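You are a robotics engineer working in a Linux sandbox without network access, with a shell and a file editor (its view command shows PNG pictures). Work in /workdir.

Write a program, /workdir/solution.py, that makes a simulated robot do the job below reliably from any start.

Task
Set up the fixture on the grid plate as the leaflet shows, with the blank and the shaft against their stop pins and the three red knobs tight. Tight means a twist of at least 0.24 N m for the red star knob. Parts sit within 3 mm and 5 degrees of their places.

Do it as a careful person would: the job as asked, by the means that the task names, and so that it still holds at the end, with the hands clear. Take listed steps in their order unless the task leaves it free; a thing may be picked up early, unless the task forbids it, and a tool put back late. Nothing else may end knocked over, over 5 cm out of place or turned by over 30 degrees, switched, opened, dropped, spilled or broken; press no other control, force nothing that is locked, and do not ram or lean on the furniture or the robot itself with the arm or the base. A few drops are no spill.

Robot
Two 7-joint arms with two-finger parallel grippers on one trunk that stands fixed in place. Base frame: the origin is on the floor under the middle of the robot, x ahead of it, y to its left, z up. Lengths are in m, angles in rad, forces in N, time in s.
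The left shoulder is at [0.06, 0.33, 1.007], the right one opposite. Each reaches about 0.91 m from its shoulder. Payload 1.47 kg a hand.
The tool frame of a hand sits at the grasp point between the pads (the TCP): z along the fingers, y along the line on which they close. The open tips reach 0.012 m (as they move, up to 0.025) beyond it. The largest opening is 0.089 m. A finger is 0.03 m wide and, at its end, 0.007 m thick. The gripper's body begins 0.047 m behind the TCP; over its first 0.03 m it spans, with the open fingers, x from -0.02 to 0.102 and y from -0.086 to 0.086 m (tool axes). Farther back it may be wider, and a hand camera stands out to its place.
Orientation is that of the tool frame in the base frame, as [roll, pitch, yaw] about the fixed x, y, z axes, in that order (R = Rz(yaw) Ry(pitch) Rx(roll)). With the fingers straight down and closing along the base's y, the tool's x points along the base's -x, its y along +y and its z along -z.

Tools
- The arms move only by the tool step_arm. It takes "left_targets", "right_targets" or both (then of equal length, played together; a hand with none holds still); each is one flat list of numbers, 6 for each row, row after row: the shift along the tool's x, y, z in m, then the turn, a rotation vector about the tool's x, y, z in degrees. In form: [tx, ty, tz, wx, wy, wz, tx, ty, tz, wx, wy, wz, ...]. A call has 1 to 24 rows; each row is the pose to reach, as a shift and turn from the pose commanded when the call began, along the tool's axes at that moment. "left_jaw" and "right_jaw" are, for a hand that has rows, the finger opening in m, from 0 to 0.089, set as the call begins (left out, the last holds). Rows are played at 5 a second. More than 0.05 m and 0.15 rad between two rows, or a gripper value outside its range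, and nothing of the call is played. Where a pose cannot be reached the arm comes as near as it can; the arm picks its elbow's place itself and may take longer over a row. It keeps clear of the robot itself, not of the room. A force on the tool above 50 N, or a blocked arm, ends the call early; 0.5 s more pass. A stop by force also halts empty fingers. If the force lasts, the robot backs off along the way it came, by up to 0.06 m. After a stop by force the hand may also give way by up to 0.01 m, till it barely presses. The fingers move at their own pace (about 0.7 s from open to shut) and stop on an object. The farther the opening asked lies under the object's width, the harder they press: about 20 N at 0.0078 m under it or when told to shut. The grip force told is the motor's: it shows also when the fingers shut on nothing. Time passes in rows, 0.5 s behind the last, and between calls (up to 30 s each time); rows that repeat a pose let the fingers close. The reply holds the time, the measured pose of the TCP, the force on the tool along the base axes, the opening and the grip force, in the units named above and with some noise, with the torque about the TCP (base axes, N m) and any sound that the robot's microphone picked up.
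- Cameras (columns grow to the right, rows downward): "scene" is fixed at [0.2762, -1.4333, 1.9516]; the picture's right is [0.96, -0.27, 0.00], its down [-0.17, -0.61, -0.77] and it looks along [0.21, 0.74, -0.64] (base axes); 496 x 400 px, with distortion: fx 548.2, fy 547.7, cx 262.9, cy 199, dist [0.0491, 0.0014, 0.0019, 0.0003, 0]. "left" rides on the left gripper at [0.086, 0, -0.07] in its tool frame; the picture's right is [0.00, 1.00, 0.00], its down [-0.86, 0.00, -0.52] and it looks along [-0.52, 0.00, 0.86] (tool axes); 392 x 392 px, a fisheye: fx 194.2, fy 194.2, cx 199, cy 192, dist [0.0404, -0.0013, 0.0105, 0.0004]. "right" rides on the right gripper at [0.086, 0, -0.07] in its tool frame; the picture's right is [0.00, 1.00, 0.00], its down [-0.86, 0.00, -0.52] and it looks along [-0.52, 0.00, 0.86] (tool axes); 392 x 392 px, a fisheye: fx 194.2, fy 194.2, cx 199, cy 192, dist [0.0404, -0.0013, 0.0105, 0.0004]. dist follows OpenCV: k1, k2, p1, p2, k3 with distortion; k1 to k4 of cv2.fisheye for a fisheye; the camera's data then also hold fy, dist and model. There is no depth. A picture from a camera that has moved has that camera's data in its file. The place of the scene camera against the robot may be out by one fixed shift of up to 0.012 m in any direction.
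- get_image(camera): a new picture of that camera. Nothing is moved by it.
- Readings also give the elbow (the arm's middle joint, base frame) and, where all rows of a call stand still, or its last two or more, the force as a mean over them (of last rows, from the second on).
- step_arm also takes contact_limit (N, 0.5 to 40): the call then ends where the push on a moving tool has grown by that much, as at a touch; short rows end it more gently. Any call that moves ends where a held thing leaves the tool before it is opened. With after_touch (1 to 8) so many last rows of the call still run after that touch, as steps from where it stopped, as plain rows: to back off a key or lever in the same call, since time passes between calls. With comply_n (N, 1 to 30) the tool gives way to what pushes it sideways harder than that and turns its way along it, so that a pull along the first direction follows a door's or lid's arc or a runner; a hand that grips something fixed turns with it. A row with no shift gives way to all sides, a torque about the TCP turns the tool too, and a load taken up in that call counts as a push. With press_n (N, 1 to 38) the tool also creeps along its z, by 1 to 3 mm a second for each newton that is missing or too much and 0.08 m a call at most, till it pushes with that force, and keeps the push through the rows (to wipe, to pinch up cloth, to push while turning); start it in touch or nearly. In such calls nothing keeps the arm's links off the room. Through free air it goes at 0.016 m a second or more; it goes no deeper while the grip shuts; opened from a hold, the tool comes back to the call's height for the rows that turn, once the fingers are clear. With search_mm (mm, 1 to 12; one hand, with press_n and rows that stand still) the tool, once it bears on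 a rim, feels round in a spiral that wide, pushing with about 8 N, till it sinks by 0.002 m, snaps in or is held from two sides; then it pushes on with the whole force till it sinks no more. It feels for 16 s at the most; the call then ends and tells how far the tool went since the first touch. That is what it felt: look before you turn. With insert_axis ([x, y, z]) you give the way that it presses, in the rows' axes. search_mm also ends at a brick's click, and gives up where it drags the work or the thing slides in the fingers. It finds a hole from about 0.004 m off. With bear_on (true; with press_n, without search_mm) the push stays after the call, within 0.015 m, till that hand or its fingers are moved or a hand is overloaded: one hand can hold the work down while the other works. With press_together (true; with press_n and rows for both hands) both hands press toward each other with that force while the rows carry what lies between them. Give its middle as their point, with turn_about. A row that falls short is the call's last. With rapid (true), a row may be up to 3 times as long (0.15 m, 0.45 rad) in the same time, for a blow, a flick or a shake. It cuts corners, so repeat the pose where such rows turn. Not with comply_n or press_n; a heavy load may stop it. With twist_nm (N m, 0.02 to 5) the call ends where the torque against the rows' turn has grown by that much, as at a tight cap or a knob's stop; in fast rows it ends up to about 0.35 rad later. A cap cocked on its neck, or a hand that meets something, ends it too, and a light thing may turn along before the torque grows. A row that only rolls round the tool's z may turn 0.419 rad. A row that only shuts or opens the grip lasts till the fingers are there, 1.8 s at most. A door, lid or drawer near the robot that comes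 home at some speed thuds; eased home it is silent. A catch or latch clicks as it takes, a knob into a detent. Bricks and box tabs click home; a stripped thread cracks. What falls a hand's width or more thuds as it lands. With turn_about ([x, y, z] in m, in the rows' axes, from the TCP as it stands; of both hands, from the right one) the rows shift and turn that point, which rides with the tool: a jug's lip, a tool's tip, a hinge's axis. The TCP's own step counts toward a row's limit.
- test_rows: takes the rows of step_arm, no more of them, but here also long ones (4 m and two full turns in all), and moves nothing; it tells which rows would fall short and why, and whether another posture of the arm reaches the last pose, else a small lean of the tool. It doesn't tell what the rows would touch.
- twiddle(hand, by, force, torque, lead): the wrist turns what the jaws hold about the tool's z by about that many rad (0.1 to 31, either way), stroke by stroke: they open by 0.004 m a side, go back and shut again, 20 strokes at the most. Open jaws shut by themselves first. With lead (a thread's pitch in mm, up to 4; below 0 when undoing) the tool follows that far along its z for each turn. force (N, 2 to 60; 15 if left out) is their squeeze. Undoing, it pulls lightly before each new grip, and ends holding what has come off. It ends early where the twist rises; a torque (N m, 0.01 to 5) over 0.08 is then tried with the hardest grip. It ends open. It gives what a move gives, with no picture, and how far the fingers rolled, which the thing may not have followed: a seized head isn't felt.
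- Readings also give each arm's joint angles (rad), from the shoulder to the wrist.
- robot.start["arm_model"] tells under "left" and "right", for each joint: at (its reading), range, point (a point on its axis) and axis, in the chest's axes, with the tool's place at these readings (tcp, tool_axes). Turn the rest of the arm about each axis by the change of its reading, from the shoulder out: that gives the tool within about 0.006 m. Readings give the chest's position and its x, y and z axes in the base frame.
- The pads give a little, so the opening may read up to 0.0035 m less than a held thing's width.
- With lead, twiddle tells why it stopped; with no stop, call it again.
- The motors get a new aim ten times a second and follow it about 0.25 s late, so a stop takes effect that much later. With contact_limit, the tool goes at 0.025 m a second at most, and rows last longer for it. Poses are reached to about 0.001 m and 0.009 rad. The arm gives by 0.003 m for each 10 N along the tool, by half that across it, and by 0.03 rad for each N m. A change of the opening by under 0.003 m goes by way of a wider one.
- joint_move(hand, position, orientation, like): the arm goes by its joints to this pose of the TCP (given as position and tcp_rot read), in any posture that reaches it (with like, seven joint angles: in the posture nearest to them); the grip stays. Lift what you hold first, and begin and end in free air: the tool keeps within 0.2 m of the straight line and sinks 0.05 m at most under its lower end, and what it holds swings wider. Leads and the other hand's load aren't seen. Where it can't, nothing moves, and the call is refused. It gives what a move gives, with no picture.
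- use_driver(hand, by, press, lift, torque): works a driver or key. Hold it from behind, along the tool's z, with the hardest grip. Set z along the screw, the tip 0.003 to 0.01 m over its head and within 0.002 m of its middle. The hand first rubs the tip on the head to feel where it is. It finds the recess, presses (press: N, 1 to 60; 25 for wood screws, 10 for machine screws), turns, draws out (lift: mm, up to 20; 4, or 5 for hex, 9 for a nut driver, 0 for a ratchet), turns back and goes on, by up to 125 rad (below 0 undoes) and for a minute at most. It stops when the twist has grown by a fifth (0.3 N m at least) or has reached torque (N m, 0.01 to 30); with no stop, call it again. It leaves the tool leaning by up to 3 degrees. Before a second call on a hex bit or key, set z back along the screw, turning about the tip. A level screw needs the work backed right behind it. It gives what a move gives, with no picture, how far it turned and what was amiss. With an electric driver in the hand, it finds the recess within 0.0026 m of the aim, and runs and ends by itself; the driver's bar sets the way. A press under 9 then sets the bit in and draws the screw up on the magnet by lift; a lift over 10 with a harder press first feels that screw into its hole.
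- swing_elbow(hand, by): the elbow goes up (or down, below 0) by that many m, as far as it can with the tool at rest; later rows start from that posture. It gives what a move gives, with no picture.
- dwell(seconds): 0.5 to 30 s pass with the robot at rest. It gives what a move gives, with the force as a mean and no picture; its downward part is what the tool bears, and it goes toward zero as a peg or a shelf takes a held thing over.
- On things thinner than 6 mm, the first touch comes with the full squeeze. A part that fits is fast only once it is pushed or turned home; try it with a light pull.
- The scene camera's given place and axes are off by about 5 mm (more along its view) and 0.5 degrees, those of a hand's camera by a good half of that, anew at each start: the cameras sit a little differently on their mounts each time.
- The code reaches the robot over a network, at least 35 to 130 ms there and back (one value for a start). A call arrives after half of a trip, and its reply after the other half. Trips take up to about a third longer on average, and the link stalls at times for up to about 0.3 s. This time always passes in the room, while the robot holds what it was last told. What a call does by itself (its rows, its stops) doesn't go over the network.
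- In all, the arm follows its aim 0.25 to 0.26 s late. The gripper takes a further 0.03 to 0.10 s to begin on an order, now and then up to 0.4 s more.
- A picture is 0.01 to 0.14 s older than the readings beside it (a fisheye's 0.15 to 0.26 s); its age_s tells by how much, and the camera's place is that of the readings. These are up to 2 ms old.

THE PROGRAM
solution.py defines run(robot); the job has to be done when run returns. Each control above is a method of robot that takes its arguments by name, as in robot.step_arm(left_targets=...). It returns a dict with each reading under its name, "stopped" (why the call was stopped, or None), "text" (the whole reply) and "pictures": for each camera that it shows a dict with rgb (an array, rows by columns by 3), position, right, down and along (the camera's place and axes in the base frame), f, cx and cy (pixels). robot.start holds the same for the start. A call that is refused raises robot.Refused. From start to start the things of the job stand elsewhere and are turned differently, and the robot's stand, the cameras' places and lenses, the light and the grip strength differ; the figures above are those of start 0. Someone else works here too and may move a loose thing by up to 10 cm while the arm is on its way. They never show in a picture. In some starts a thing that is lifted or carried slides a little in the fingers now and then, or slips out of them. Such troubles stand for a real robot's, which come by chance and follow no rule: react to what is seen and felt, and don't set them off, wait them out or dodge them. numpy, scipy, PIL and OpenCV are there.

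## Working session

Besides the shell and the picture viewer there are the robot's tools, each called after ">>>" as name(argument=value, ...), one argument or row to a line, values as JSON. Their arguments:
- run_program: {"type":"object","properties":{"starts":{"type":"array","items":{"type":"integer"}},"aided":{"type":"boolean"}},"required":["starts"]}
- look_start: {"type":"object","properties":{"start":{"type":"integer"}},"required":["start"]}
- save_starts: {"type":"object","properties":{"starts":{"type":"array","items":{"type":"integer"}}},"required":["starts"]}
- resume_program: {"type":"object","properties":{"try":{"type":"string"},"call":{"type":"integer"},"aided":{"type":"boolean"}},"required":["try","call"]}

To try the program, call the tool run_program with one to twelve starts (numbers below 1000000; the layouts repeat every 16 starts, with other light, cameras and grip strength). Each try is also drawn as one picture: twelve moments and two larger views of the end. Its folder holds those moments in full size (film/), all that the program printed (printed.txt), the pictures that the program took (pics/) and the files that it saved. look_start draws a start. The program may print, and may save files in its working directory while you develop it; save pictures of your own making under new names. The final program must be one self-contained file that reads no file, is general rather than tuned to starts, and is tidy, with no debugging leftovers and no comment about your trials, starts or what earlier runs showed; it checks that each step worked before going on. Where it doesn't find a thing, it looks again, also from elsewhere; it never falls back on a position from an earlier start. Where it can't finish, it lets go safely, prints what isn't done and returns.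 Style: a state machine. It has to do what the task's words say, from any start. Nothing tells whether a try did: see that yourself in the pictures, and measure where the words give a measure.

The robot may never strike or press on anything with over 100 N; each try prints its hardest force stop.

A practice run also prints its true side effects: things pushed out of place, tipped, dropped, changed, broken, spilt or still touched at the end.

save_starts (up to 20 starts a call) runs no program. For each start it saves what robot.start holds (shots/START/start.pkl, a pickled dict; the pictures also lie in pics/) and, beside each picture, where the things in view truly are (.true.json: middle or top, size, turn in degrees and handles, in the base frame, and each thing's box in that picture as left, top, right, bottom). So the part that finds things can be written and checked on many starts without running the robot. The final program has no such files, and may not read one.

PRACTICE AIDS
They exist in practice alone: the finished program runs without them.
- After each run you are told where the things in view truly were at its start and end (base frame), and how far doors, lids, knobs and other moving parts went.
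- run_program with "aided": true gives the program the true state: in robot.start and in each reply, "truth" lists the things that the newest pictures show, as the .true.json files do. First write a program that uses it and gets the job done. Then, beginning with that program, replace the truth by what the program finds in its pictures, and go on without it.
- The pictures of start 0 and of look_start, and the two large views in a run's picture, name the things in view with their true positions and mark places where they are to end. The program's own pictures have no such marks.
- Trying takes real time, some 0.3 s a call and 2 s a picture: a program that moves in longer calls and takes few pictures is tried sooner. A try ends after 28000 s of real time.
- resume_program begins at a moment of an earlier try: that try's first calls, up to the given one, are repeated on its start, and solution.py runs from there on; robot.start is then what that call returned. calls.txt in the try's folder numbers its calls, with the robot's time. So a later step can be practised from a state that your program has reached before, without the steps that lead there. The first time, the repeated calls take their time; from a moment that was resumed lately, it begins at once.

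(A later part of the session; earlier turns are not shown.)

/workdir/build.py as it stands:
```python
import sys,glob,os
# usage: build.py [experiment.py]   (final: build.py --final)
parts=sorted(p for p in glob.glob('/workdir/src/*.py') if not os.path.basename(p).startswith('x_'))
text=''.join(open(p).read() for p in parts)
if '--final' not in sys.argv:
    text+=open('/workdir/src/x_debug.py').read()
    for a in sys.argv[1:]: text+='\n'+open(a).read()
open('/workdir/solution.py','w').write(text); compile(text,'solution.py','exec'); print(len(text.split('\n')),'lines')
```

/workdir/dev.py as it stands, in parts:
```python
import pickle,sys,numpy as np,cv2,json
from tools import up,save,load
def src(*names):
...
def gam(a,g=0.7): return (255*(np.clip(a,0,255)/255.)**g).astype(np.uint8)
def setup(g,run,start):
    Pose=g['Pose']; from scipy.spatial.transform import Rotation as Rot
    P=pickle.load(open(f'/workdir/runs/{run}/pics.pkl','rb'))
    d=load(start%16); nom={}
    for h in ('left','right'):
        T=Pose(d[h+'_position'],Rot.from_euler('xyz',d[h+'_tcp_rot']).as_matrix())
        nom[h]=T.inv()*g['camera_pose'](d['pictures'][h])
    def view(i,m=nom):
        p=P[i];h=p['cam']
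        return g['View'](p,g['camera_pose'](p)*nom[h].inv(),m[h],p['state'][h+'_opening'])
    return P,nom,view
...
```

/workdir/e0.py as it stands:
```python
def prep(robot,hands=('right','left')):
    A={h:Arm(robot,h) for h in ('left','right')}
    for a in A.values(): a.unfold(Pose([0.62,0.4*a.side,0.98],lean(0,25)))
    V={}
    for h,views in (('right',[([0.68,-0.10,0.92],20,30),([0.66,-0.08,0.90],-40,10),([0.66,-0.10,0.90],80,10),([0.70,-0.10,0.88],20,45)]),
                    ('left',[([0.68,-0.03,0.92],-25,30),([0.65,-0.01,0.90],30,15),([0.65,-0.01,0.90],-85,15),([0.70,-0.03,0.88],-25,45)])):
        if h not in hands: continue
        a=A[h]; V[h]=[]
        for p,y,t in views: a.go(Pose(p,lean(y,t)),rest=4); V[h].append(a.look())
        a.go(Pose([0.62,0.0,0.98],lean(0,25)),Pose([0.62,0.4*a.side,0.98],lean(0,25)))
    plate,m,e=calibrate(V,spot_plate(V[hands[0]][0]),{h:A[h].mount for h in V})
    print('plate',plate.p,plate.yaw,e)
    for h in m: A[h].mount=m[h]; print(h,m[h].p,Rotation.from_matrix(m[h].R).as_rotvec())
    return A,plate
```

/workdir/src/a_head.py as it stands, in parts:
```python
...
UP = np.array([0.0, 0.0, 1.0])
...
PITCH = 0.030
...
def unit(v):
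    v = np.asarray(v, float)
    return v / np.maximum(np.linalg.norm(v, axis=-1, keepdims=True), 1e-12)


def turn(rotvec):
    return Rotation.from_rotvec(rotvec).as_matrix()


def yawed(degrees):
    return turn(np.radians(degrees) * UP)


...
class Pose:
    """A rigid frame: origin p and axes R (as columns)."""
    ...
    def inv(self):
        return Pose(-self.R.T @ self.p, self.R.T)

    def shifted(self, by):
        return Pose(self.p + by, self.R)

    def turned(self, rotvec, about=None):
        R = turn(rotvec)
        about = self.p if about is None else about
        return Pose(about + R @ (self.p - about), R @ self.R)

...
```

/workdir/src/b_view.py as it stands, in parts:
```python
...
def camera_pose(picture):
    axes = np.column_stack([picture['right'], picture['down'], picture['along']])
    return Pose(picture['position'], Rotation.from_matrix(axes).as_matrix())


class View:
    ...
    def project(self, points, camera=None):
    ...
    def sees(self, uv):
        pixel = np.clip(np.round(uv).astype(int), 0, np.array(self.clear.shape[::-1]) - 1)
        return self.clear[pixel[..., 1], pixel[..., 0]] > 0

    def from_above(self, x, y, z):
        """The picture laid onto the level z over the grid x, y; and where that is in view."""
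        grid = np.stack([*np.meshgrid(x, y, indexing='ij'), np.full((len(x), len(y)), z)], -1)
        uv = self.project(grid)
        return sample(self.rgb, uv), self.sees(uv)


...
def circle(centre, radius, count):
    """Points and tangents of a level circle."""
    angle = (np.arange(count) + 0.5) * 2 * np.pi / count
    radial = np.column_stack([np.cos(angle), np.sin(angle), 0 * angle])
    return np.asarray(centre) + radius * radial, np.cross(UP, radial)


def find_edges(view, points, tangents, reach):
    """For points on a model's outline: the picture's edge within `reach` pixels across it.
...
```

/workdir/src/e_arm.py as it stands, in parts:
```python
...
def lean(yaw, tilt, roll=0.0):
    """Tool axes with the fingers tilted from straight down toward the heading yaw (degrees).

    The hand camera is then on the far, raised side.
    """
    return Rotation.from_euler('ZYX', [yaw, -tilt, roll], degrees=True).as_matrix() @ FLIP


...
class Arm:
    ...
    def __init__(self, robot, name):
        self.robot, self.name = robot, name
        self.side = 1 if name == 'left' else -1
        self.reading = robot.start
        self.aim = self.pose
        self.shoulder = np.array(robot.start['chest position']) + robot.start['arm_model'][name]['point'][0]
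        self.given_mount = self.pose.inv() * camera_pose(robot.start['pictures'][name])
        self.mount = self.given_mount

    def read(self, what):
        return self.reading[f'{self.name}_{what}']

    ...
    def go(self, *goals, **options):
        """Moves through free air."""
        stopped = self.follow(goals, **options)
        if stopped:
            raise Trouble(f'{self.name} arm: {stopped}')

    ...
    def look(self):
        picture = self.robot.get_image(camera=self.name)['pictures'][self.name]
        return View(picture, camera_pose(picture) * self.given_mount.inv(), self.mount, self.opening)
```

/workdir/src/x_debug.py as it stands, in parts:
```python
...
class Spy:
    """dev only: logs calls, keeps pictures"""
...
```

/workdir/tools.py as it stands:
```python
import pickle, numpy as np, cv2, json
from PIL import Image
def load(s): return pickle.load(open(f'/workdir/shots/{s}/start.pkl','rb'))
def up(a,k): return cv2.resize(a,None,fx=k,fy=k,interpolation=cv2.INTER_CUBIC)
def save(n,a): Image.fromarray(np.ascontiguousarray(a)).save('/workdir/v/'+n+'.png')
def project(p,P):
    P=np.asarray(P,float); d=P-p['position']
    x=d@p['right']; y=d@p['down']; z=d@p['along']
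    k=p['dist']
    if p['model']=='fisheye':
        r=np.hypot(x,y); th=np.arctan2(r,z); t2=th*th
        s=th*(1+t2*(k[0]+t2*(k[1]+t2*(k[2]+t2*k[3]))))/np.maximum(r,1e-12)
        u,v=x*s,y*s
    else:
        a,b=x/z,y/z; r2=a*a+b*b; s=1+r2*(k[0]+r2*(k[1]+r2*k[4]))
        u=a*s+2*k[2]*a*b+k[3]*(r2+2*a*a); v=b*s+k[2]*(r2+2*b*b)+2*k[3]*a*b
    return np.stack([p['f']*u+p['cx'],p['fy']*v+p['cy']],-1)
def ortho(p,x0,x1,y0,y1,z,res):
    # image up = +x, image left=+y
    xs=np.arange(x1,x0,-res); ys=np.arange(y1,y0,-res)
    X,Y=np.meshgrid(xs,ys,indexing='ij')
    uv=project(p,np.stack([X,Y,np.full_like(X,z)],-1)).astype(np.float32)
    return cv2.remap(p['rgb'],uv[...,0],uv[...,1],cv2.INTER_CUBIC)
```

```bash
cd /workdir
cat > src/d_parts.py <<'EOF'


# ---------------------------------------------------------------- the parts

PEG_LENGTH, PEG_RADIUS = 0.012, 0.005
STUD_HEIGHT, STUD_RADIUS = 0.068, 0.004
CLAMP_LEVEL = 0.048
RACK_THICKNESS = 0.020
EDGE_SPACING = 0.002


class Shape:
    """A rigid thing as edges (each between two faces) and round barrels, for finding it in pictures."""

    def __init__(self):
        self.edges = np.zeros((0, 4, 3))
        self.barrels = []

    def _add(self, points, tangents, face_a, face_b):
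        rows = np.stack(np.broadcast_arrays(points, tangents, face_a, face_b), 1)
        self.edges = np.vstack([self.edges, rows])
        return self

    def line(self, a, b, face_a, face_b):
        a, b = np.asarray(a, float), np.asarray(b, float)
        count = max(2, int(np.linalg.norm(b - a) / EDGE_SPACING))
        share = (np.arange(count)[:, None] + 0.5) / count
        return self._add(a + share * (b - a), unit(b - a), unit(face_a), unit(face_b))

    def prism(self, profile, half, axes):
        """A counter-clockwise profile in the first two of the axes, drawn out along the third."""
        axes = np.array(axes, float)
        corners = np.array(profile) @ axes[:2]
        sides = [np.array([q[1] - p[1], p[0] - q[0]]) @ axes[:2] for p, q in zip(profile, profile[1:] + profile[:1])]
        for k, corner in enumerate(corners):
            self.line(corner - half * axes[2], corner + half * axes[2], sides[k - 1], sides[k])
            for end in (axes[2], -axes[2]):
                self.line(corner + half * end, corners[(k + 1) % len(corners)] + half * end, sides[k], end)
        return self

    def box(self, half_x, half_y, height):
        return self.prism([(-half_x, 0), (half_x, 0), (half_x, height), (-half_x, height)], half_y, np.eye(3)[[0, 2, 1]])

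    def ring(self, frame, radius, z, cap=0, bore=False):
        """A circle round the frame's z: the rim of a cap (+1 top, -1 bottom), a bore, or a painted line."""
        points, tangents = circle((0, 0, z), radius, max(16, int(2 * np.pi * radius / EDGE_SPACING)))
        outward = np.cross(tangents, UP) @ frame.R.T
        face = cap * frame.R[:, 2] if cap else outward
        return self._add(frame(points), tangents @ frame.R.T, face if bore else outward, face)

    def cylinder(self, radius, low, high, frame=Pose(), top=True):
        self.barrels.append((frame, radius, low, high))
        self.ring(frame, radius, low, cap=-1)
        return self.ring(frame, radius, high, cap=1) if top else self

    def outline(self, pose, eye):
        """Points and tangents (base frame) of the edges that face the eye."""
        eye = pose.inv()(eye)
        sight = unit(eye - self.edges[:, 0])
        facing = np.maximum(np.sum(sight * self.edges[:, 2], 1), np.sum(sight * self.edges[:, 3], 1)) > 0.05
        points, tangents = [self.edges[facing, 0]], [self.edges[facing, 1]]
        for frame, radius, low, high in self.barrels:
            x, y, _ = frame.inv()(eye)
            if np.hypot(x, y) > 1.5 * radius:
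                z = np.arange(low + EDGE_SPACING / 2, high, EDGE_SPACING)
                for angle in np.arctan2(y, x) + np.array([-1, 1]) * np.arccos(radius / np.hypot(x, y)):
                    points.append(frame(np.outer(z, UP) + radius * np.array([np.cos(angle), np.sin(angle), 0])))
                    tangents.append(np.tile(frame.R[:, 2], (len(z), 1)))
        return pose(np.vstack(points)), np.vstack(tangents) @ pose.R.T


class Kind:
    """A kind of part. Its origin is in the middle of the face it stands on (the shaft's is on its axis).

    low and high bound its body; period is the turn about z after which it looks the same (0: any).
    """

    def __init__(self, name, shape, low, high, period, colour=None, band=None, pegs=()):
        self.name, self.shape, self.period, self.colour, self.band = name, shape, period, colour, band
        self.low, self.high = np.array(low), np.array(high)
        self.pegs = [np.array(p, float) for p in pegs]
        for peg in self.pegs:
            shape.cylinder(PEG_RADIUS, -PEG_LENGTH, 0, Pose(peg), top=False)


def banded(name, radius, height, colour, band):
    shape = Shape().cylinder(radius, 0, height - 0.0005)
    for z in band:
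        shape.ring(Pose(), radius, z)
    return Kind(name, shape, (-radius, -radius, 0), (radius, radius, height), 0, colour, band, [(0, 0, 0)])


PAD = banded('rest pad', 0.012, 0.012, 'red', (0.003, 0.008))
PIN = banded('stop pin', 0.008, 0.028, 'blue', (0.018, 0.023))
POST = banded('heel post', 0.009, 0.048, 'yellow', (0.037, 0.043))
VEE = Kind('vee block',
           Shape().prism([(-0.038, 0), (0.038, 0), (0.038, 0.0275), (0.016, 0.0275), (0, 0.012), (-0.016, 0.0275),
                          (-0.038, 0.0275)], 0.010, np.eye(3)[[1, 2, 0]]),
           (-0.010, -0.038, 0), (0.010, 0.038, 0.028), 180, pegs=[(0, -PITCH, 0), (0, PITCH, 0)])
BLANK = Kind('blank', Shape().box(0.050, 0.028, 0.036), (-0.050, -0.028, 0), (0.050, 0.028, 0.036), 180)
SHAFT = Kind('shaft', Shape().cylinder(0.015, -0.070, 0.070, Pose(R=turn([0, np.pi / 2, 0]))),
             (-0.070, -0.015, -0.015), (0.070, 0.015, 0.015), 180)
STRAP = Kind('strap clamp',
             Shape().prism([(-0.040, 0), (0.036, 0), (0.036, 0.005), (0.016, 0.012), (-0.040, 0.012)], 0.012,
                           np.eye(3)[[0, 2, 1]]).ring(Pose(), 0.004, 0.012, cap=1, bore=True)
             .ring(Pose(), 0.004, 0, cap=-1, bore=True),
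             (-0.040, -0.012, 0), (0.036, 0.012, 0.012), 360)
KNOB = Kind('star knob',
            Shape().cylinder(0.0172, 0.008, 0.021).ring(Pose(), 0.004, 0.022, cap=1, bore=True)
            .ring(Pose(), 0.004, 0, cap=-1, bore=True),
            (-0.018, -0.018, 0), (0.018, 0.018, 0.022), 0, 'red')
RACK = Kind('rack', Shape().box(0.082, 0.1237, RACK_THICKNESS), (-0.082, -0.124, 0), (0.082, 0.124, RACK_THICKNESS), 180, 'wood')
CRADLE = Kind('cradle', Shape().box(0.080, 0.025, 0.012), (-0.080, -0.025, 0), (0.080, 0.025, 0.012), 180, 'wood')
RACK_SLOTS = ([(PAD, (-0.058, y)) for y in (0.102, 0.051, 0.0)] + [(PIN, (-0.058, y)) for y in (-0.051, -0.102)]
              + [(PIN, (0.0, y)) for y in (0.102, 0.051)] + [(POST, (0.0, y)) for y in (0.0, -0.051, -0.102)]
              + [(VEE, (0.060, y)) for y in (0.060, -0.060)])

SLIDE = np.eye(6)[[0, 1]]
SLIDE_AND_TURN = np.eye(6)[[0, 1, 5]]


def fit(kind, pose, views, freedoms=SLIDE_AND_TURN, reaches=(4, 2.5, 1.5, 1.5), floor=None, hidden=None):
    """Moves the pose along the freedoms (rows: shift, turn) till its outline lies on the pictures' edges.

    Edges under the level `floor`, or that `hidden` says cannot be seen, are left out.
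    Returns the pose and the share of its outline that the pictures bear out.
    """
    support = 0.0
    for reach in reaches:
        slopes, offsets, weights, shown = [], [], [], 0
        for view in views:
            points, tangents = kind.shape.outline(pose, view.camera.p)
            keep = view.sees(view.project(points))
            if floor is not None:
                keep &= points[:, 2] > floor + 0.001
            if hidden is not None:
                keep &= ~hidden(points, view.camera.p)
            points, tangents = points[keep], tangents[keep]
            if not len(points):
                continue
            found, across, weight = find_edges(view, points, tangents, reach)
            uv = view.project(points)
            moved = [points + 1e-4 * (f[:3] + np.cross(f[3:], points - pose.p)) for f in freedoms]
            slopes.append(np.column_stack([np.sum((view.project(m) - uv) * across, 1) / 1e-4 for m in moved]))
            offsets.append(np.sum((found - uv) * across, 1))
            weights.append(weight)
            shown += len(points)
        if shown < 12:
            return pose, 0.0
        slopes, offsets, weights = np.vstack(slopes), np.concatenate(offsets), np.concatenate(weights)
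        stiffness = np.diag([0.3 / 0.003 ** 2 if np.any(f[:3]) else 0.3 / 0.1 ** 2 for f in freedoms])
        step = np.zeros(len(freedoms))
        for _ in range(6):
            w = weights / (1 + ((offsets - slopes @ step) / (reach / 3)) ** 2)
            step = np.linalg.solve((slopes.T * w) @ slopes + stiffness, (slopes.T * w) @ offsets)
        twist = step @ freedoms
        pose = pose.turned(twist[3:]).shifted(twist[:3])
        support = np.sum(weights * (np.abs(offsets - slopes @ step) < 1.0)) / shown
    return pose, support


class EdgeMap:
    """The edges of some pictures laid onto one level, with their direction as a doubled angle."""

    CELL = 0.0015

    def __init__(self, views, level, low, high):
        self.x, self.y = (np.arange(a, b, self.CELL) for a, b in zip(low, high))
        total, count = 0, 0
        for view in views:
            rgb, seen = view.from_above(self.x, self.y, level)
            soft = cv2.GaussianBlur(np.sqrt(rgb + 0.05), (0, 0), 0.7)
            dx, dy = (cv2.Sobel(soft, cv2.CV_32F, *order) / 8 for order in ((0, 1), (1, 0)))
            xx, xy, yy = (np.mean(a * b, -1) for a, b in ((dx, dx), (dx, dy), (dy, dy)))
            seen = cv2.erode(seen.astype(np.uint8), np.ones((5, 5), np.uint8))
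            total = total + np.dstack([xx - yy, 2 * xy]) * (seen / (xx + yy + 0.012 ** 2))[..., None]
            count = count + seen
        self.field = (total / np.maximum(count, 1)[..., None]).astype(np.float32)

    def match(self, points, tangents):
        """For each place of the map, how well an outline (relative to that place) lies on edges."""
        size = int(np.abs(points[:, :2]).max() / self.CELL) + 2
        kernel = np.zeros((2 * size + 1, 2 * size + 1, 2), np.float32)
        i, j = (np.round(points[:, :2] / self.CELL).astype(int) + size).T
        tx, ty = unit(tangents[:, :2]).T
        np.add.at(kernel, (i, j), np.column_stack([ty * ty - tx * tx, -2 * tx * ty]) / len(points))
        return sum(cv2.filter2D(self.field[..., c], -1, kernel[..., c], borderType=cv2.BORDER_CONSTANT) for c in (0, 1))


def hunt(kind, rest, views, low, high, count=6, period=None):
    """The likeliest poses of a kind within a rectangle, lying as the pose `rest` does but for x, y and yaw."""
    period = kind.period if period is None else period
    points, tangents = kind.shape.outline(rest, rest.p + 5 * UP)
    keep = (np.abs(tangents[:, 2]) < 0.8) & (points[:, 2] > np.median(points[:, 2]) - 0.009)
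    points, tangents = points[keep], tangents[keep]
    margin = np.abs(points - rest.p)[:, :2].max()
    edges = EdgeMap(views, np.median(points[:, 2]), np.array(low[:2]) - margin, np.array(high[:2]) + margin)
    yaws = np.arange(0, period, np.clip(np.degrees(0.0035 / margin), 2, 10)) if period else [0.0]
    best, best_yaw = np.full(edges.field.shape[:2], -1.0), np.zeros(edges.field.shape[:2])
    for yaw in yaws:
        R = yawed(yaw)
        score = edges.match((points - rest.p) @ R.T, tangents @ R.T)
        best_yaw[score > best] = yaw
        best = np.maximum(best, score)
    x, y = np.meshgrid(edges.x, edges.y, indexing='ij')
    best[(x < low[0]) | (x > high[0]) | (y < low[1]) | (y > high[1])] = -1
    poses = []
    for _ in range(count):
        at = np.unravel_index(best.argmax(), best.shape)
        poses.append((Pose((x[at], y[at], rest.p[2]), yawed(best_yaw[at]) @ rest.R), best[at]))
        best[np.hypot(x - x[at], y - y[at]) < 0.012] = -1
    return poses
EOF
python3 - <<'EOF'
s=open('/workdir/src/e_arm.py').read()
s=s.replace("""        self.given_mount = self.pose.inv() * camera_pose(robot.start['pictures'][name])
        self.mount = self.given_mount
""","""        self.given_mount = self.mount = None
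""")
s=s.replace("""        picture = self.robot.get_image(camera=self.name)['pictures'][self.name]
""","""        \"\"\"A picture from the hand's camera; the arm should have come to rest.\"\"\"
        picture = self.robot.get_image(camera=self.name)['pictures'][self.name]
        if self.mount is None:
            self.given_mount = self.mount = self.pose.inv() * camera_pose(picture)
""")
open('/workdir/src/e_arm.py','w').write(s)
s=open('/workdir/src/x_debug.py').read()
s=s.replace("import pickle\n","import pickle, builtins\n_log = open('log.txt', 'w')\ndef print(*a): builtins.print(*a, file=_log, flush=True)\n")
open('/workdir/src/x_debug.py','w').write(s)
s=open('/workdir/dev.py').read()
s=s.replace("""    for h in ('left','right'):
        M=[]
        for s in range(16):
            d=load(s); T=Pose(d[h+'_position'],Rot.from_euler('xyz',d[h+'_tcp_rot']).as_matrix()); M.append(T.inv()*g['camera_pose'](d['pictures'][h]))
        nom[h]=Pose(np.mean([m.p for m in M],0),Rot.from_matrix([m.R for m in M]).mean().as_matrix())
""","""    for h in ('left','right'):
        M=[Pose(p['state'][h+'_position'],Rot.from_euler('xyz',p['state'][h+'_tcp_rot']).as_matrix()).inv()*g['camera_pose'](p) for p in P if p['cam']==h][:1]
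        if M: nom[h]=M[0]
""")
s+='''
def truth0(s):
    seen={}
    for c in ('scene','left','right'):
        for t in json.load(open(f'/workdir/shots/{s%16}/pics/000_{c}.true.json'))['things']: seen[(t['name'],tuple(t['centre']))]=t
    return list(seen.values())
def draw(view,items,k=3,g=0.7):
    im=up(gam(view.rgb*100,g),k).copy()
    for kind,pose in items:
        p,_=kind.shape.outline(pose,view.camera.p)
        for u,v in (view.project(p)+0.5)*k-0.5: cv2.circle(im,(int(round(u)),int(round(v))),0 if k<4 else 1,(0,255,0),-1)
    return im
'''
open('/workdir/dev.py','w').write(s)
EOF
cat > e1.py <<'EOF'
def run(robot):
    robot=Spy(robot); A,plate=prep(robot); a=A['right']
    for p,y,t in (([0.58,-0.36,0.91],0,28),([0.74,-0.44,0.91],-10,30),([0.72,-0.33,0.91],10,30)):
        a.go(Pose(p,lean(y,t)),rest=3); a.look()
    a=A['left']
    for p,y,t in (([0.62,0.26,0.92],0,28),([0.56,0.22,0.88],0,30)):
        a.go(Pose(p,lean(y,t)),rest=3); a.look()
EOF
python3 build.py e0.py e1.py
```

```text
665 lines
```

>>> run_program(
  starts=[7,11,13,24,42,60],
)

```text
start 7: the program ran to its end; ended at 55 s after 30 calls; force stops 0; side effects: none; picture: runs/007_start7/film.png
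truly, at the start (base frame, m): red-banded rest pad middle [0.679, 0.4, 0.76], turned -100.0 degrees; red-banded rest pad middle [0.671, 0.349, 0.76], turned -100.0 degrees; red-banded rest pad middle [0.662, 0.299, 0.76], turned -100.0 degrees; blue-banded stop pin middle [0.653, 0.249, 0.768], turned -100.0 degrees; blue-banded stop pin middle [0.645, 0.199, 0.768], turned -100.0 degrees; blue-banded stop pin middle [0.736, 0.39, 0.768], turned -100.0 degrees; blue-banded stop pin middle [0.728, 0.34, 0.768], turned -100.0 degrees; yellow-banded heel post middle [0.719, 0.289, 0.778], turned -100.0 degrees; yellow-banded heel post middle [0.71, 0.239, 0.778], turned -100.0 degrees; yellow-banded heel post middle [0.702, 0.189, 0.778], turned -100.0 degrees; black vee block middle [0.788, 0.338, 0.768], turned -100.0 degrees; black vee block middle [0.768, 0.22, 0.768], turned -100.0 degrees; square aluminium blank middle [0.867, -0.338, 0.758], turned -84.0 degrees; turned aluminium shaft middle [0.736, -0.517, 0.763], turned -79.0 degrees; steel strap clamp middle [0.551, -0.283, 0.746], turned -101.0 degrees; steel strap clamp middle [0.626, -0.332, 0.746], turned -111.0 degrees
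truly, at the end (base frame, m): red-banded rest pad middle [0.679, 0.4, 0.76], turned -100.0 degrees; red-banded rest pad middle [0.671, 0.349, 0.76], turned -100.0 degrees; red-banded rest pad middle [0.662, 0.299, 0.76], turned -100.0 degrees; blue-banded stop pin middle [0.653, 0.249, 0.768], turned -100.0 degrees; blue-banded stop pin middle [0.645, 0.199, 0.768], turned -100.0 degrees; blue-banded stop pin middle [0.736, 0.39, 0.768], turned -100.0 degrees; blue-banded stop pin middle [0.728, 0.34, 0.768], turned -100.0 degrees; yellow-banded heel post middle [0.719, 0.289, 0.778], turned -100.0 degrees; yellow-banded heel post middle [0.71, 0.239, 0.778], turned -100.0 degrees; yellow-banded heel post middle [0.702, 0.189, 0.778], turned -100.0 degrees; black vee block middle [0.788, 0.338, 0.768], turned -100.0 degrees; black vee block middle [0.768, 0.22, 0.768], turned -100.0 degrees; square aluminium blank middle [0.867, -0.338, 0.758], turned -84.0 degrees; turned aluminium shaft middle [0.736, -0.517, 0.763], turned -79.0 degrees; steel strap clamp middle [0.551, -0.283, 0.746], turned -101.0 degrees; steel strap clamp middle [0.626, -0.332, 0.746], turned -111.0 degrees

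start 11: the program ran to its end; ended at 57 s after 30 calls; force stops 0; side effects: none; picture: runs/007_start11/film.png
truly, at the start (base frame, m): red-banded rest pad middle [0.677, 0.349, 0.76], turned -102.0 degrees; red-banded rest pad middle [0.666, 0.299, 0.76], turned -102.0 degrees; red-banded rest pad middle [0.655, 0.249, 0.76], turned -102.0 degrees; blue-banded stop pin middle [0.645, 0.199, 0.768], turned -102.0 degrees; blue-banded stop pin middle [0.634, 0.149, 0.768], turned -102.0 degrees; blue-banded stop pin middle [0.734, 0.336, 0.768], turned -102.0 degrees; blue-banded stop pin middle [0.723, 0.287, 0.768], turned -102.0 degrees; yellow-banded heel post middle [0.712, 0.237, 0.778], turned -102.0 degrees; yellow-banded heel post middle [0.701, 0.187, 0.778], turned -102.0 degrees; yellow-banded heel post middle [0.69, 0.137, 0.778], turned -102.0 degrees; black vee block middle [0.783, 0.283, 0.768], turned -102.0 degrees; black vee block middle [0.758, 0.165, 0.768], turned -102.0 degrees; square aluminium blank middle [0.859, -0.337, 0.758], turned -70.0 degrees; turned aluminium shaft middle [0.846, -0.455, 0.763], turned -110.0 degrees; steel strap clamp middle [0.559, -0.271, 0.746], turned -69.0 degrees; steel strap clamp middle [0.633, -0.332, 0.746], turned -79.0 degrees
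truly, at the end (base frame, m): red-banded rest pad middle [0.677, 0.349, 0.76], turned -102.0 degrees; red-banded rest pad middle [0.666, 0.299, 0.76], turned -102.0 degrees; red-banded rest pad middle [0.655, 0.249, 0.76], turned -102.0 degrees; blue-banded stop pin middle [0.645, 0.199, 0.768], turned -102.0 degrees; blue-banded stop pin middle [0.634, 0.149, 0.768], turned -102.0 degrees; blue-banded stop pin middle [0.734, 0.336, 0.768], turned -102.0 degrees; blue-banded stop pin middle [0.723, 0.287, 0.768], turned -102.0 degrees; yellow-banded heel post middle [0.712, 0.237, 0.778], turned -102.0 degrees; yellow-banded heel post middle [0.701, 0.187, 0.778], turned -102.0 degrees; yellow-banded heel post middle [0.69, 0.137, 0.778], turned -102.0 degrees; black vee block middle [0.783, 0.283, 0.768], turned -102.0 degrees; black vee block middle [0.758, 0.165, 0.768], turned -102.0 degrees; square aluminium blank middle [0.859, -0.337, 0.758], turned -70.0 degrees; turned aluminium shaft middle [0.846, -0.455, 0.763], turned -110.0 degrees; steel strap clamp middle [0.559, -0.271, 0.746], turned -69.0 degrees; steel strap clamp middle [0.633, -0.332, 0.746], turned -79.0 degrees

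start 13: the program ran to its end; ended at 57 s after 30 calls; force stops 0; side effects: none; picture: runs/007_start13/film.png
truly, at the start (base frame, m): red-banded rest pad middle [0.617, 0.373, 0.76], turned -94.0 degrees; red-banded rest pad middle [0.614, 0.322, 0.76], turned -94.0 degrees; red-banded rest pad middle [0.611, 0.271, 0.76], turned -94.0 degrees; blue-banded stop pin middle [0.608, 0.22, 0.768], turned -94.0 degrees; blue-banded stop pin middle [0.604, 0.169, 0.768], turned -94.0 degrees; blue-banded stop pin middle [0.675, 0.369, 0.768], turned -94.0 degrees; blue-banded stop pin middle [0.672, 0.318, 0.768], turned -94.0 degrees; yellow-banded heel post middle [0.669, 0.267, 0.778], turned -94.0 degrees; yellow-banded heel post middle [0.665, 0.216, 0.778], turned -94.0 degrees; yellow-banded heel post middle [0.662, 0.165, 0.778], turned -94.0 degrees; black vee block middle [0.732, 0.323, 0.768], turned -94.0 degrees; black vee block middle [0.725, 0.204, 0.768], turned -94.0 degrees; square aluminium blank middle [0.796, -0.363, 0.758], turned -70.0 degrees; turned aluminium shaft middle [0.807, -0.514, 0.763], turned -57.0 degrees; steel strap clamp middle [0.583, -0.326, 0.746], turned -120.0 degrees; steel strap clamp middle [0.643, -0.341, 0.746], turned -91.0 degrees
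truly, at the end (base frame, m): red-banded rest pad middle [0.617, 0.373, 0.76], turned -94.0 degrees; red-banded rest pad middle [0.614, 0.322, 0.76], turned -94.0 degrees; red-banded rest pad middle [0.611, 0.271, 0.76], turned -94.0 degrees; blue-banded stop pin middle [0.608, 0.22, 0.768], turned -94.0 degrees; blue-banded stop pin middle [0.604, 0.169, 0.768], turned -94.0 degrees; blue-banded stop pin middle [0.675, 0.369, 0.768], turned -94.0 degrees; blue-banded stop pin middle [0.672, 0.318, 0.768], turned -94.0 degrees; yellow-banded heel post middle [0.669, 0.267, 0.778], turned -94.0 degrees; yellow-banded heel post middle [0.665, 0.216, 0.778], turned -94.0 degrees; yellow-banded heel post middle [0.662, 0.165, 0.778], turned -94.0 degrees; black vee block middle [0.732, 0.323, 0.768], turned -94.0 degrees; black vee block middle [0.725, 0.204, 0.768], turned -94.0 degrees; square aluminium blank middle [0.796, -0.363, 0.758], turned -70.0 degrees; turned aluminium shaft middle [0.807, -0.514, 0.763], turned -57.0 degrees; steel strap clamp middle [0.583, -0.326, 0.746], turned -120.0 degrees; steel strap clamp middle [0.643, -0.341, 0.746], turned -91.0 degrees

start 24: the program ran to its end; ended at 57 s after 30 calls; force stops 0; side effects: none; picture: runs/007_start24/film.png
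truly, at the start (base frame, m): red-banded rest pad middle [0.569, 0.354, 0.76], turned -65.0 degrees; red-banded rest pad middle [0.59, 0.308, 0.76], turned -65.0 degrees; red-banded rest pad middle [0.612, 0.262, 0.76], turned -65.0 degrees; blue-banded stop pin middle [0.634, 0.216, 0.768], turned -65.0 degrees; blue-banded stop pin middle [0.655, 0.17, 0.768], turned -65.0 degrees; blue-banded stop pin middle [0.621, 0.379, 0.768], turned -65.0 degrees; blue-banded stop pin middle [0.643, 0.333, 0.768], turned -65.0 degrees; yellow-banded heel post middle [0.664, 0.287, 0.778], turned -65.0 degrees; yellow-banded heel post middle [0.686, 0.241, 0.778], turned -65.0 degrees; yellow-banded heel post middle [0.708, 0.195, 0.778], turned -65.0 degrees; black vee block middle [0.693, 0.367, 0.768], turned -65.0 degrees; black vee block middle [0.744, 0.258, 0.768], turned -65.0 degrees; square aluminium blank middle [0.845, -0.28, 0.758], turned -91.0 degrees; turned aluminium shaft middle [0.864, -0.4, 0.763], turned -59.0 degrees; steel strap clamp middle [0.561, -0.286, 0.746], turned -94.0 degrees; steel strap clamp middle [0.618, -0.31, 0.746], turned -87.0 degrees
truly, at the end (base frame, m): red-banded rest pad middle [0.569, 0.354, 0.76], turned -65.0 degrees; red-banded rest pad middle [0.59, 0.308, 0.76], turned -65.0 degrees; red-banded rest pad middle [0.612, 0.262, 0.76], turned -65.0 degrees; blue-banded stop pin middle [0.634, 0.216, 0.768], turned -65.0 degrees; blue-banded stop pin middle [0.655, 0.17, 0.768], turned -65.0 degrees; blue-banded stop pin middle [0.621, 0.379, 0.768], turned -65.0 degrees; blue-banded stop pin middle [0.643, 0.333, 0.768], turned -65.0 degrees; yellow-banded heel post middle [0.664, 0.287, 0.778], turned -65.0 degrees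; yellow-banded heel post middle [0.686, 0.241, 0.778], turned -65.0 degrees; yellow-banded heel post middle [0.708, 0.195, 0.778], turned -65.0 degrees; black vee block middle [0.693, 0.367, 0.768], turned -65.0 degrees; black vee block middle [0.744, 0.258, 0.768], turned -65.0 degrees; square aluminium blank middle [0.845, -0.28, 0.758], turned -91.0 degrees; turned aluminium shaft middle [0.864, -0.4, 0.763], turned -59.0 degrees; steel strap clamp middle [0.561, -0.286, 0.746], turned -94.0 degrees; steel strap clamp middle [0.618, -0.31, 0.746], turned -87.0 degrees

start 42: the program ran to its end; ended at 55 s after 30 calls; force stops 0; side effects: none; picture: runs/007_start42/film.png
truly, at the start (base frame, m): red-banded rest pad middle [0.62, 0.357, 0.76], turned -74.0 degrees; red-banded rest pad middle [0.634, 0.308, 0.76], turned -74.0 degrees; red-banded rest pad middle [0.648, 0.259, 0.76], turned -74.0 degrees; blue-banded stop pin middle [0.662, 0.21, 0.768], turned -74.0 degrees; blue-banded stop pin middle [0.676, 0.161, 0.768], turned -74.0 degrees; blue-banded stop pin middle [0.676, 0.373, 0.768], turned -74.0 degrees; blue-banded stop pin middle [0.69, 0.324, 0.768], turned -74.0 degrees; yellow-banded heel post middle [0.704, 0.275, 0.778], turned -74.0 degrees; yellow-banded heel post middle [0.718, 0.226, 0.778], turned -74.0 degrees; yellow-banded heel post middle [0.732, 0.177, 0.778], turned -74.0 degrees; black vee block middle [0.745, 0.349, 0.768], turned -74.0 degrees; black vee block middle [0.778, 0.234, 0.768], turned -74.0 degrees; square aluminium blank middle [0.876, -0.316, 0.758], turned -73.0 degrees; turned aluminium shaft middle [0.758, -0.514, 0.763], turned -116.0 degrees; steel strap clamp middle [0.584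, -0.293, 0.746], turned -92.0 degrees; steel strap clamp middle [0.652, -0.333, 0.746], turned -87.0 degrees
truly, at the end (base frame, m): red-banded rest pad middle [0.62, 0.357, 0.76], turned -74.0 degrees; red-banded rest pad middle [0.634, 0.308, 0.76], turned -74.0 degrees; red-banded rest pad middle [0.648, 0.259, 0.76], turned -74.0 degrees; blue-banded stop pin middle [0.662, 0.21, 0.768], turned -74.0 degrees; blue-banded stop pin middle [0.676, 0.161, 0.768], turned -74.0 degrees; blue-banded stop pin middle [0.676, 0.373, 0.768], turned -74.0 degrees; blue-banded stop pin middle [0.69, 0.324, 0.768], turned -74.0 degrees; yellow-banded heel post middle [0.704, 0.275, 0.778], turned -74.0 degrees; yellow-banded heel post middle [0.718, 0.226, 0.778], turned -74.0 degrees; yellow-banded heel post middle [0.732, 0.177, 0.778], turned -74.0 degrees; black vee block middle [0.745, 0.349, 0.768], turned -74.0 degrees; black vee block middle [0.778, 0.234, 0.768], turned -74.0 degrees; square aluminium blank middle [0.876, -0.316, 0.758], turned -73.0 degrees; turned aluminium shaft middle [0.758, -0.514, 0.763], turned -116.0 degrees; steel strap clamp middle [0.584, -0.293, 0.746], turned -92.0 degrees; steel strap clamp middle [0.652, -0.333, 0.746], turned -87.0 degrees

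start 60: the program ran to its end; ended at 56 s after 30 calls; force stops 0; side effects: none; picture: runs/007_start60/film.png
truly, at the start (base frame, m): red-banded rest pad middle [0.664, 0.367, 0.76], turned -94.0 degrees; red-banded rest pad middle [0.661, 0.316, 0.76], turned -94.0 degrees; red-banded rest pad middle [0.658, 0.265, 0.76], turned -94.0 degrees; blue-banded stop pin middle [0.654, 0.214, 0.768], turned -94.0 degrees; blue-banded stop pin middle [0.651, 0.163, 0.768], turned -94.0 degrees; blue-banded stop pin middle [0.722, 0.363, 0.768], turned -94.0 degrees; blue-banded stop pin middle [0.719, 0.312, 0.768], turned -94.0 degrees; yellow-banded heel post middle [0.715, 0.261, 0.778], turned -94.0 degrees; yellow-banded heel post middle [0.712, 0.21, 0.778], turned -94.0 degrees; yellow-banded heel post middle [0.709, 0.159, 0.778], turned -94.0 degrees; black vee block middle [0.779, 0.317, 0.768], turned -94.0 degrees; black vee block middle [0.771, 0.197, 0.768], turned -94.0 degrees; square aluminium blank middle [0.853, -0.33, 0.758], turned -94.0 degrees; turned aluminium shaft middle [0.783, -0.478, 0.763], turned -92.0 degrees; steel strap clamp middle [0.572, -0.27, 0.746], turned -113.0 degrees; steel strap clamp middle [0.639, -0.29, 0.746], turned -107.0 degrees
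truly, at the end (base frame, m): red-banded rest pad middle [0.664, 0.367, 0.76], turned -94.0 degrees; red-banded rest pad middle [0.661, 0.316, 0.76], turned -94.0 degrees; red-banded rest pad middle [0.658, 0.265, 0.76], turned -94.0 degrees; blue-banded stop pin middle [0.654, 0.214, 0.768], turned -94.0 degrees; blue-banded stop pin middle [0.651, 0.163, 0.768], turned -94.0 degrees; blue-banded stop pin middle [0.722, 0.363, 0.768], turned -94.0 degrees; blue-banded stop pin middle [0.719, 0.312, 0.768], turned -94.0 degrees; yellow-banded heel post middle [0.715, 0.261, 0.778], turned -94.0 degrees; yellow-banded heel post middle [0.712, 0.21, 0.778], turned -94.0 degrees; yellow-banded heel post middle [0.709, 0.159, 0.778], turned -94.0 degrees; black vee block middle [0.779, 0.317, 0.768], turned -94.0 degrees; black vee block middle [0.771, 0.197, 0.768], turned -94.0 degrees; square aluminium blank middle [0.853, -0.33, 0.758], turned -94.0 degrees; turned aluminium shaft middle [0.783, -0.478, 0.763], turned -92.0 degrees; steel strap clamp middle [0.572, -0.27, 0.746], turned -113.0 degrees; steel strap clamp middle [0.639, -0.29, 0.746], turned -107.0 degrees
```

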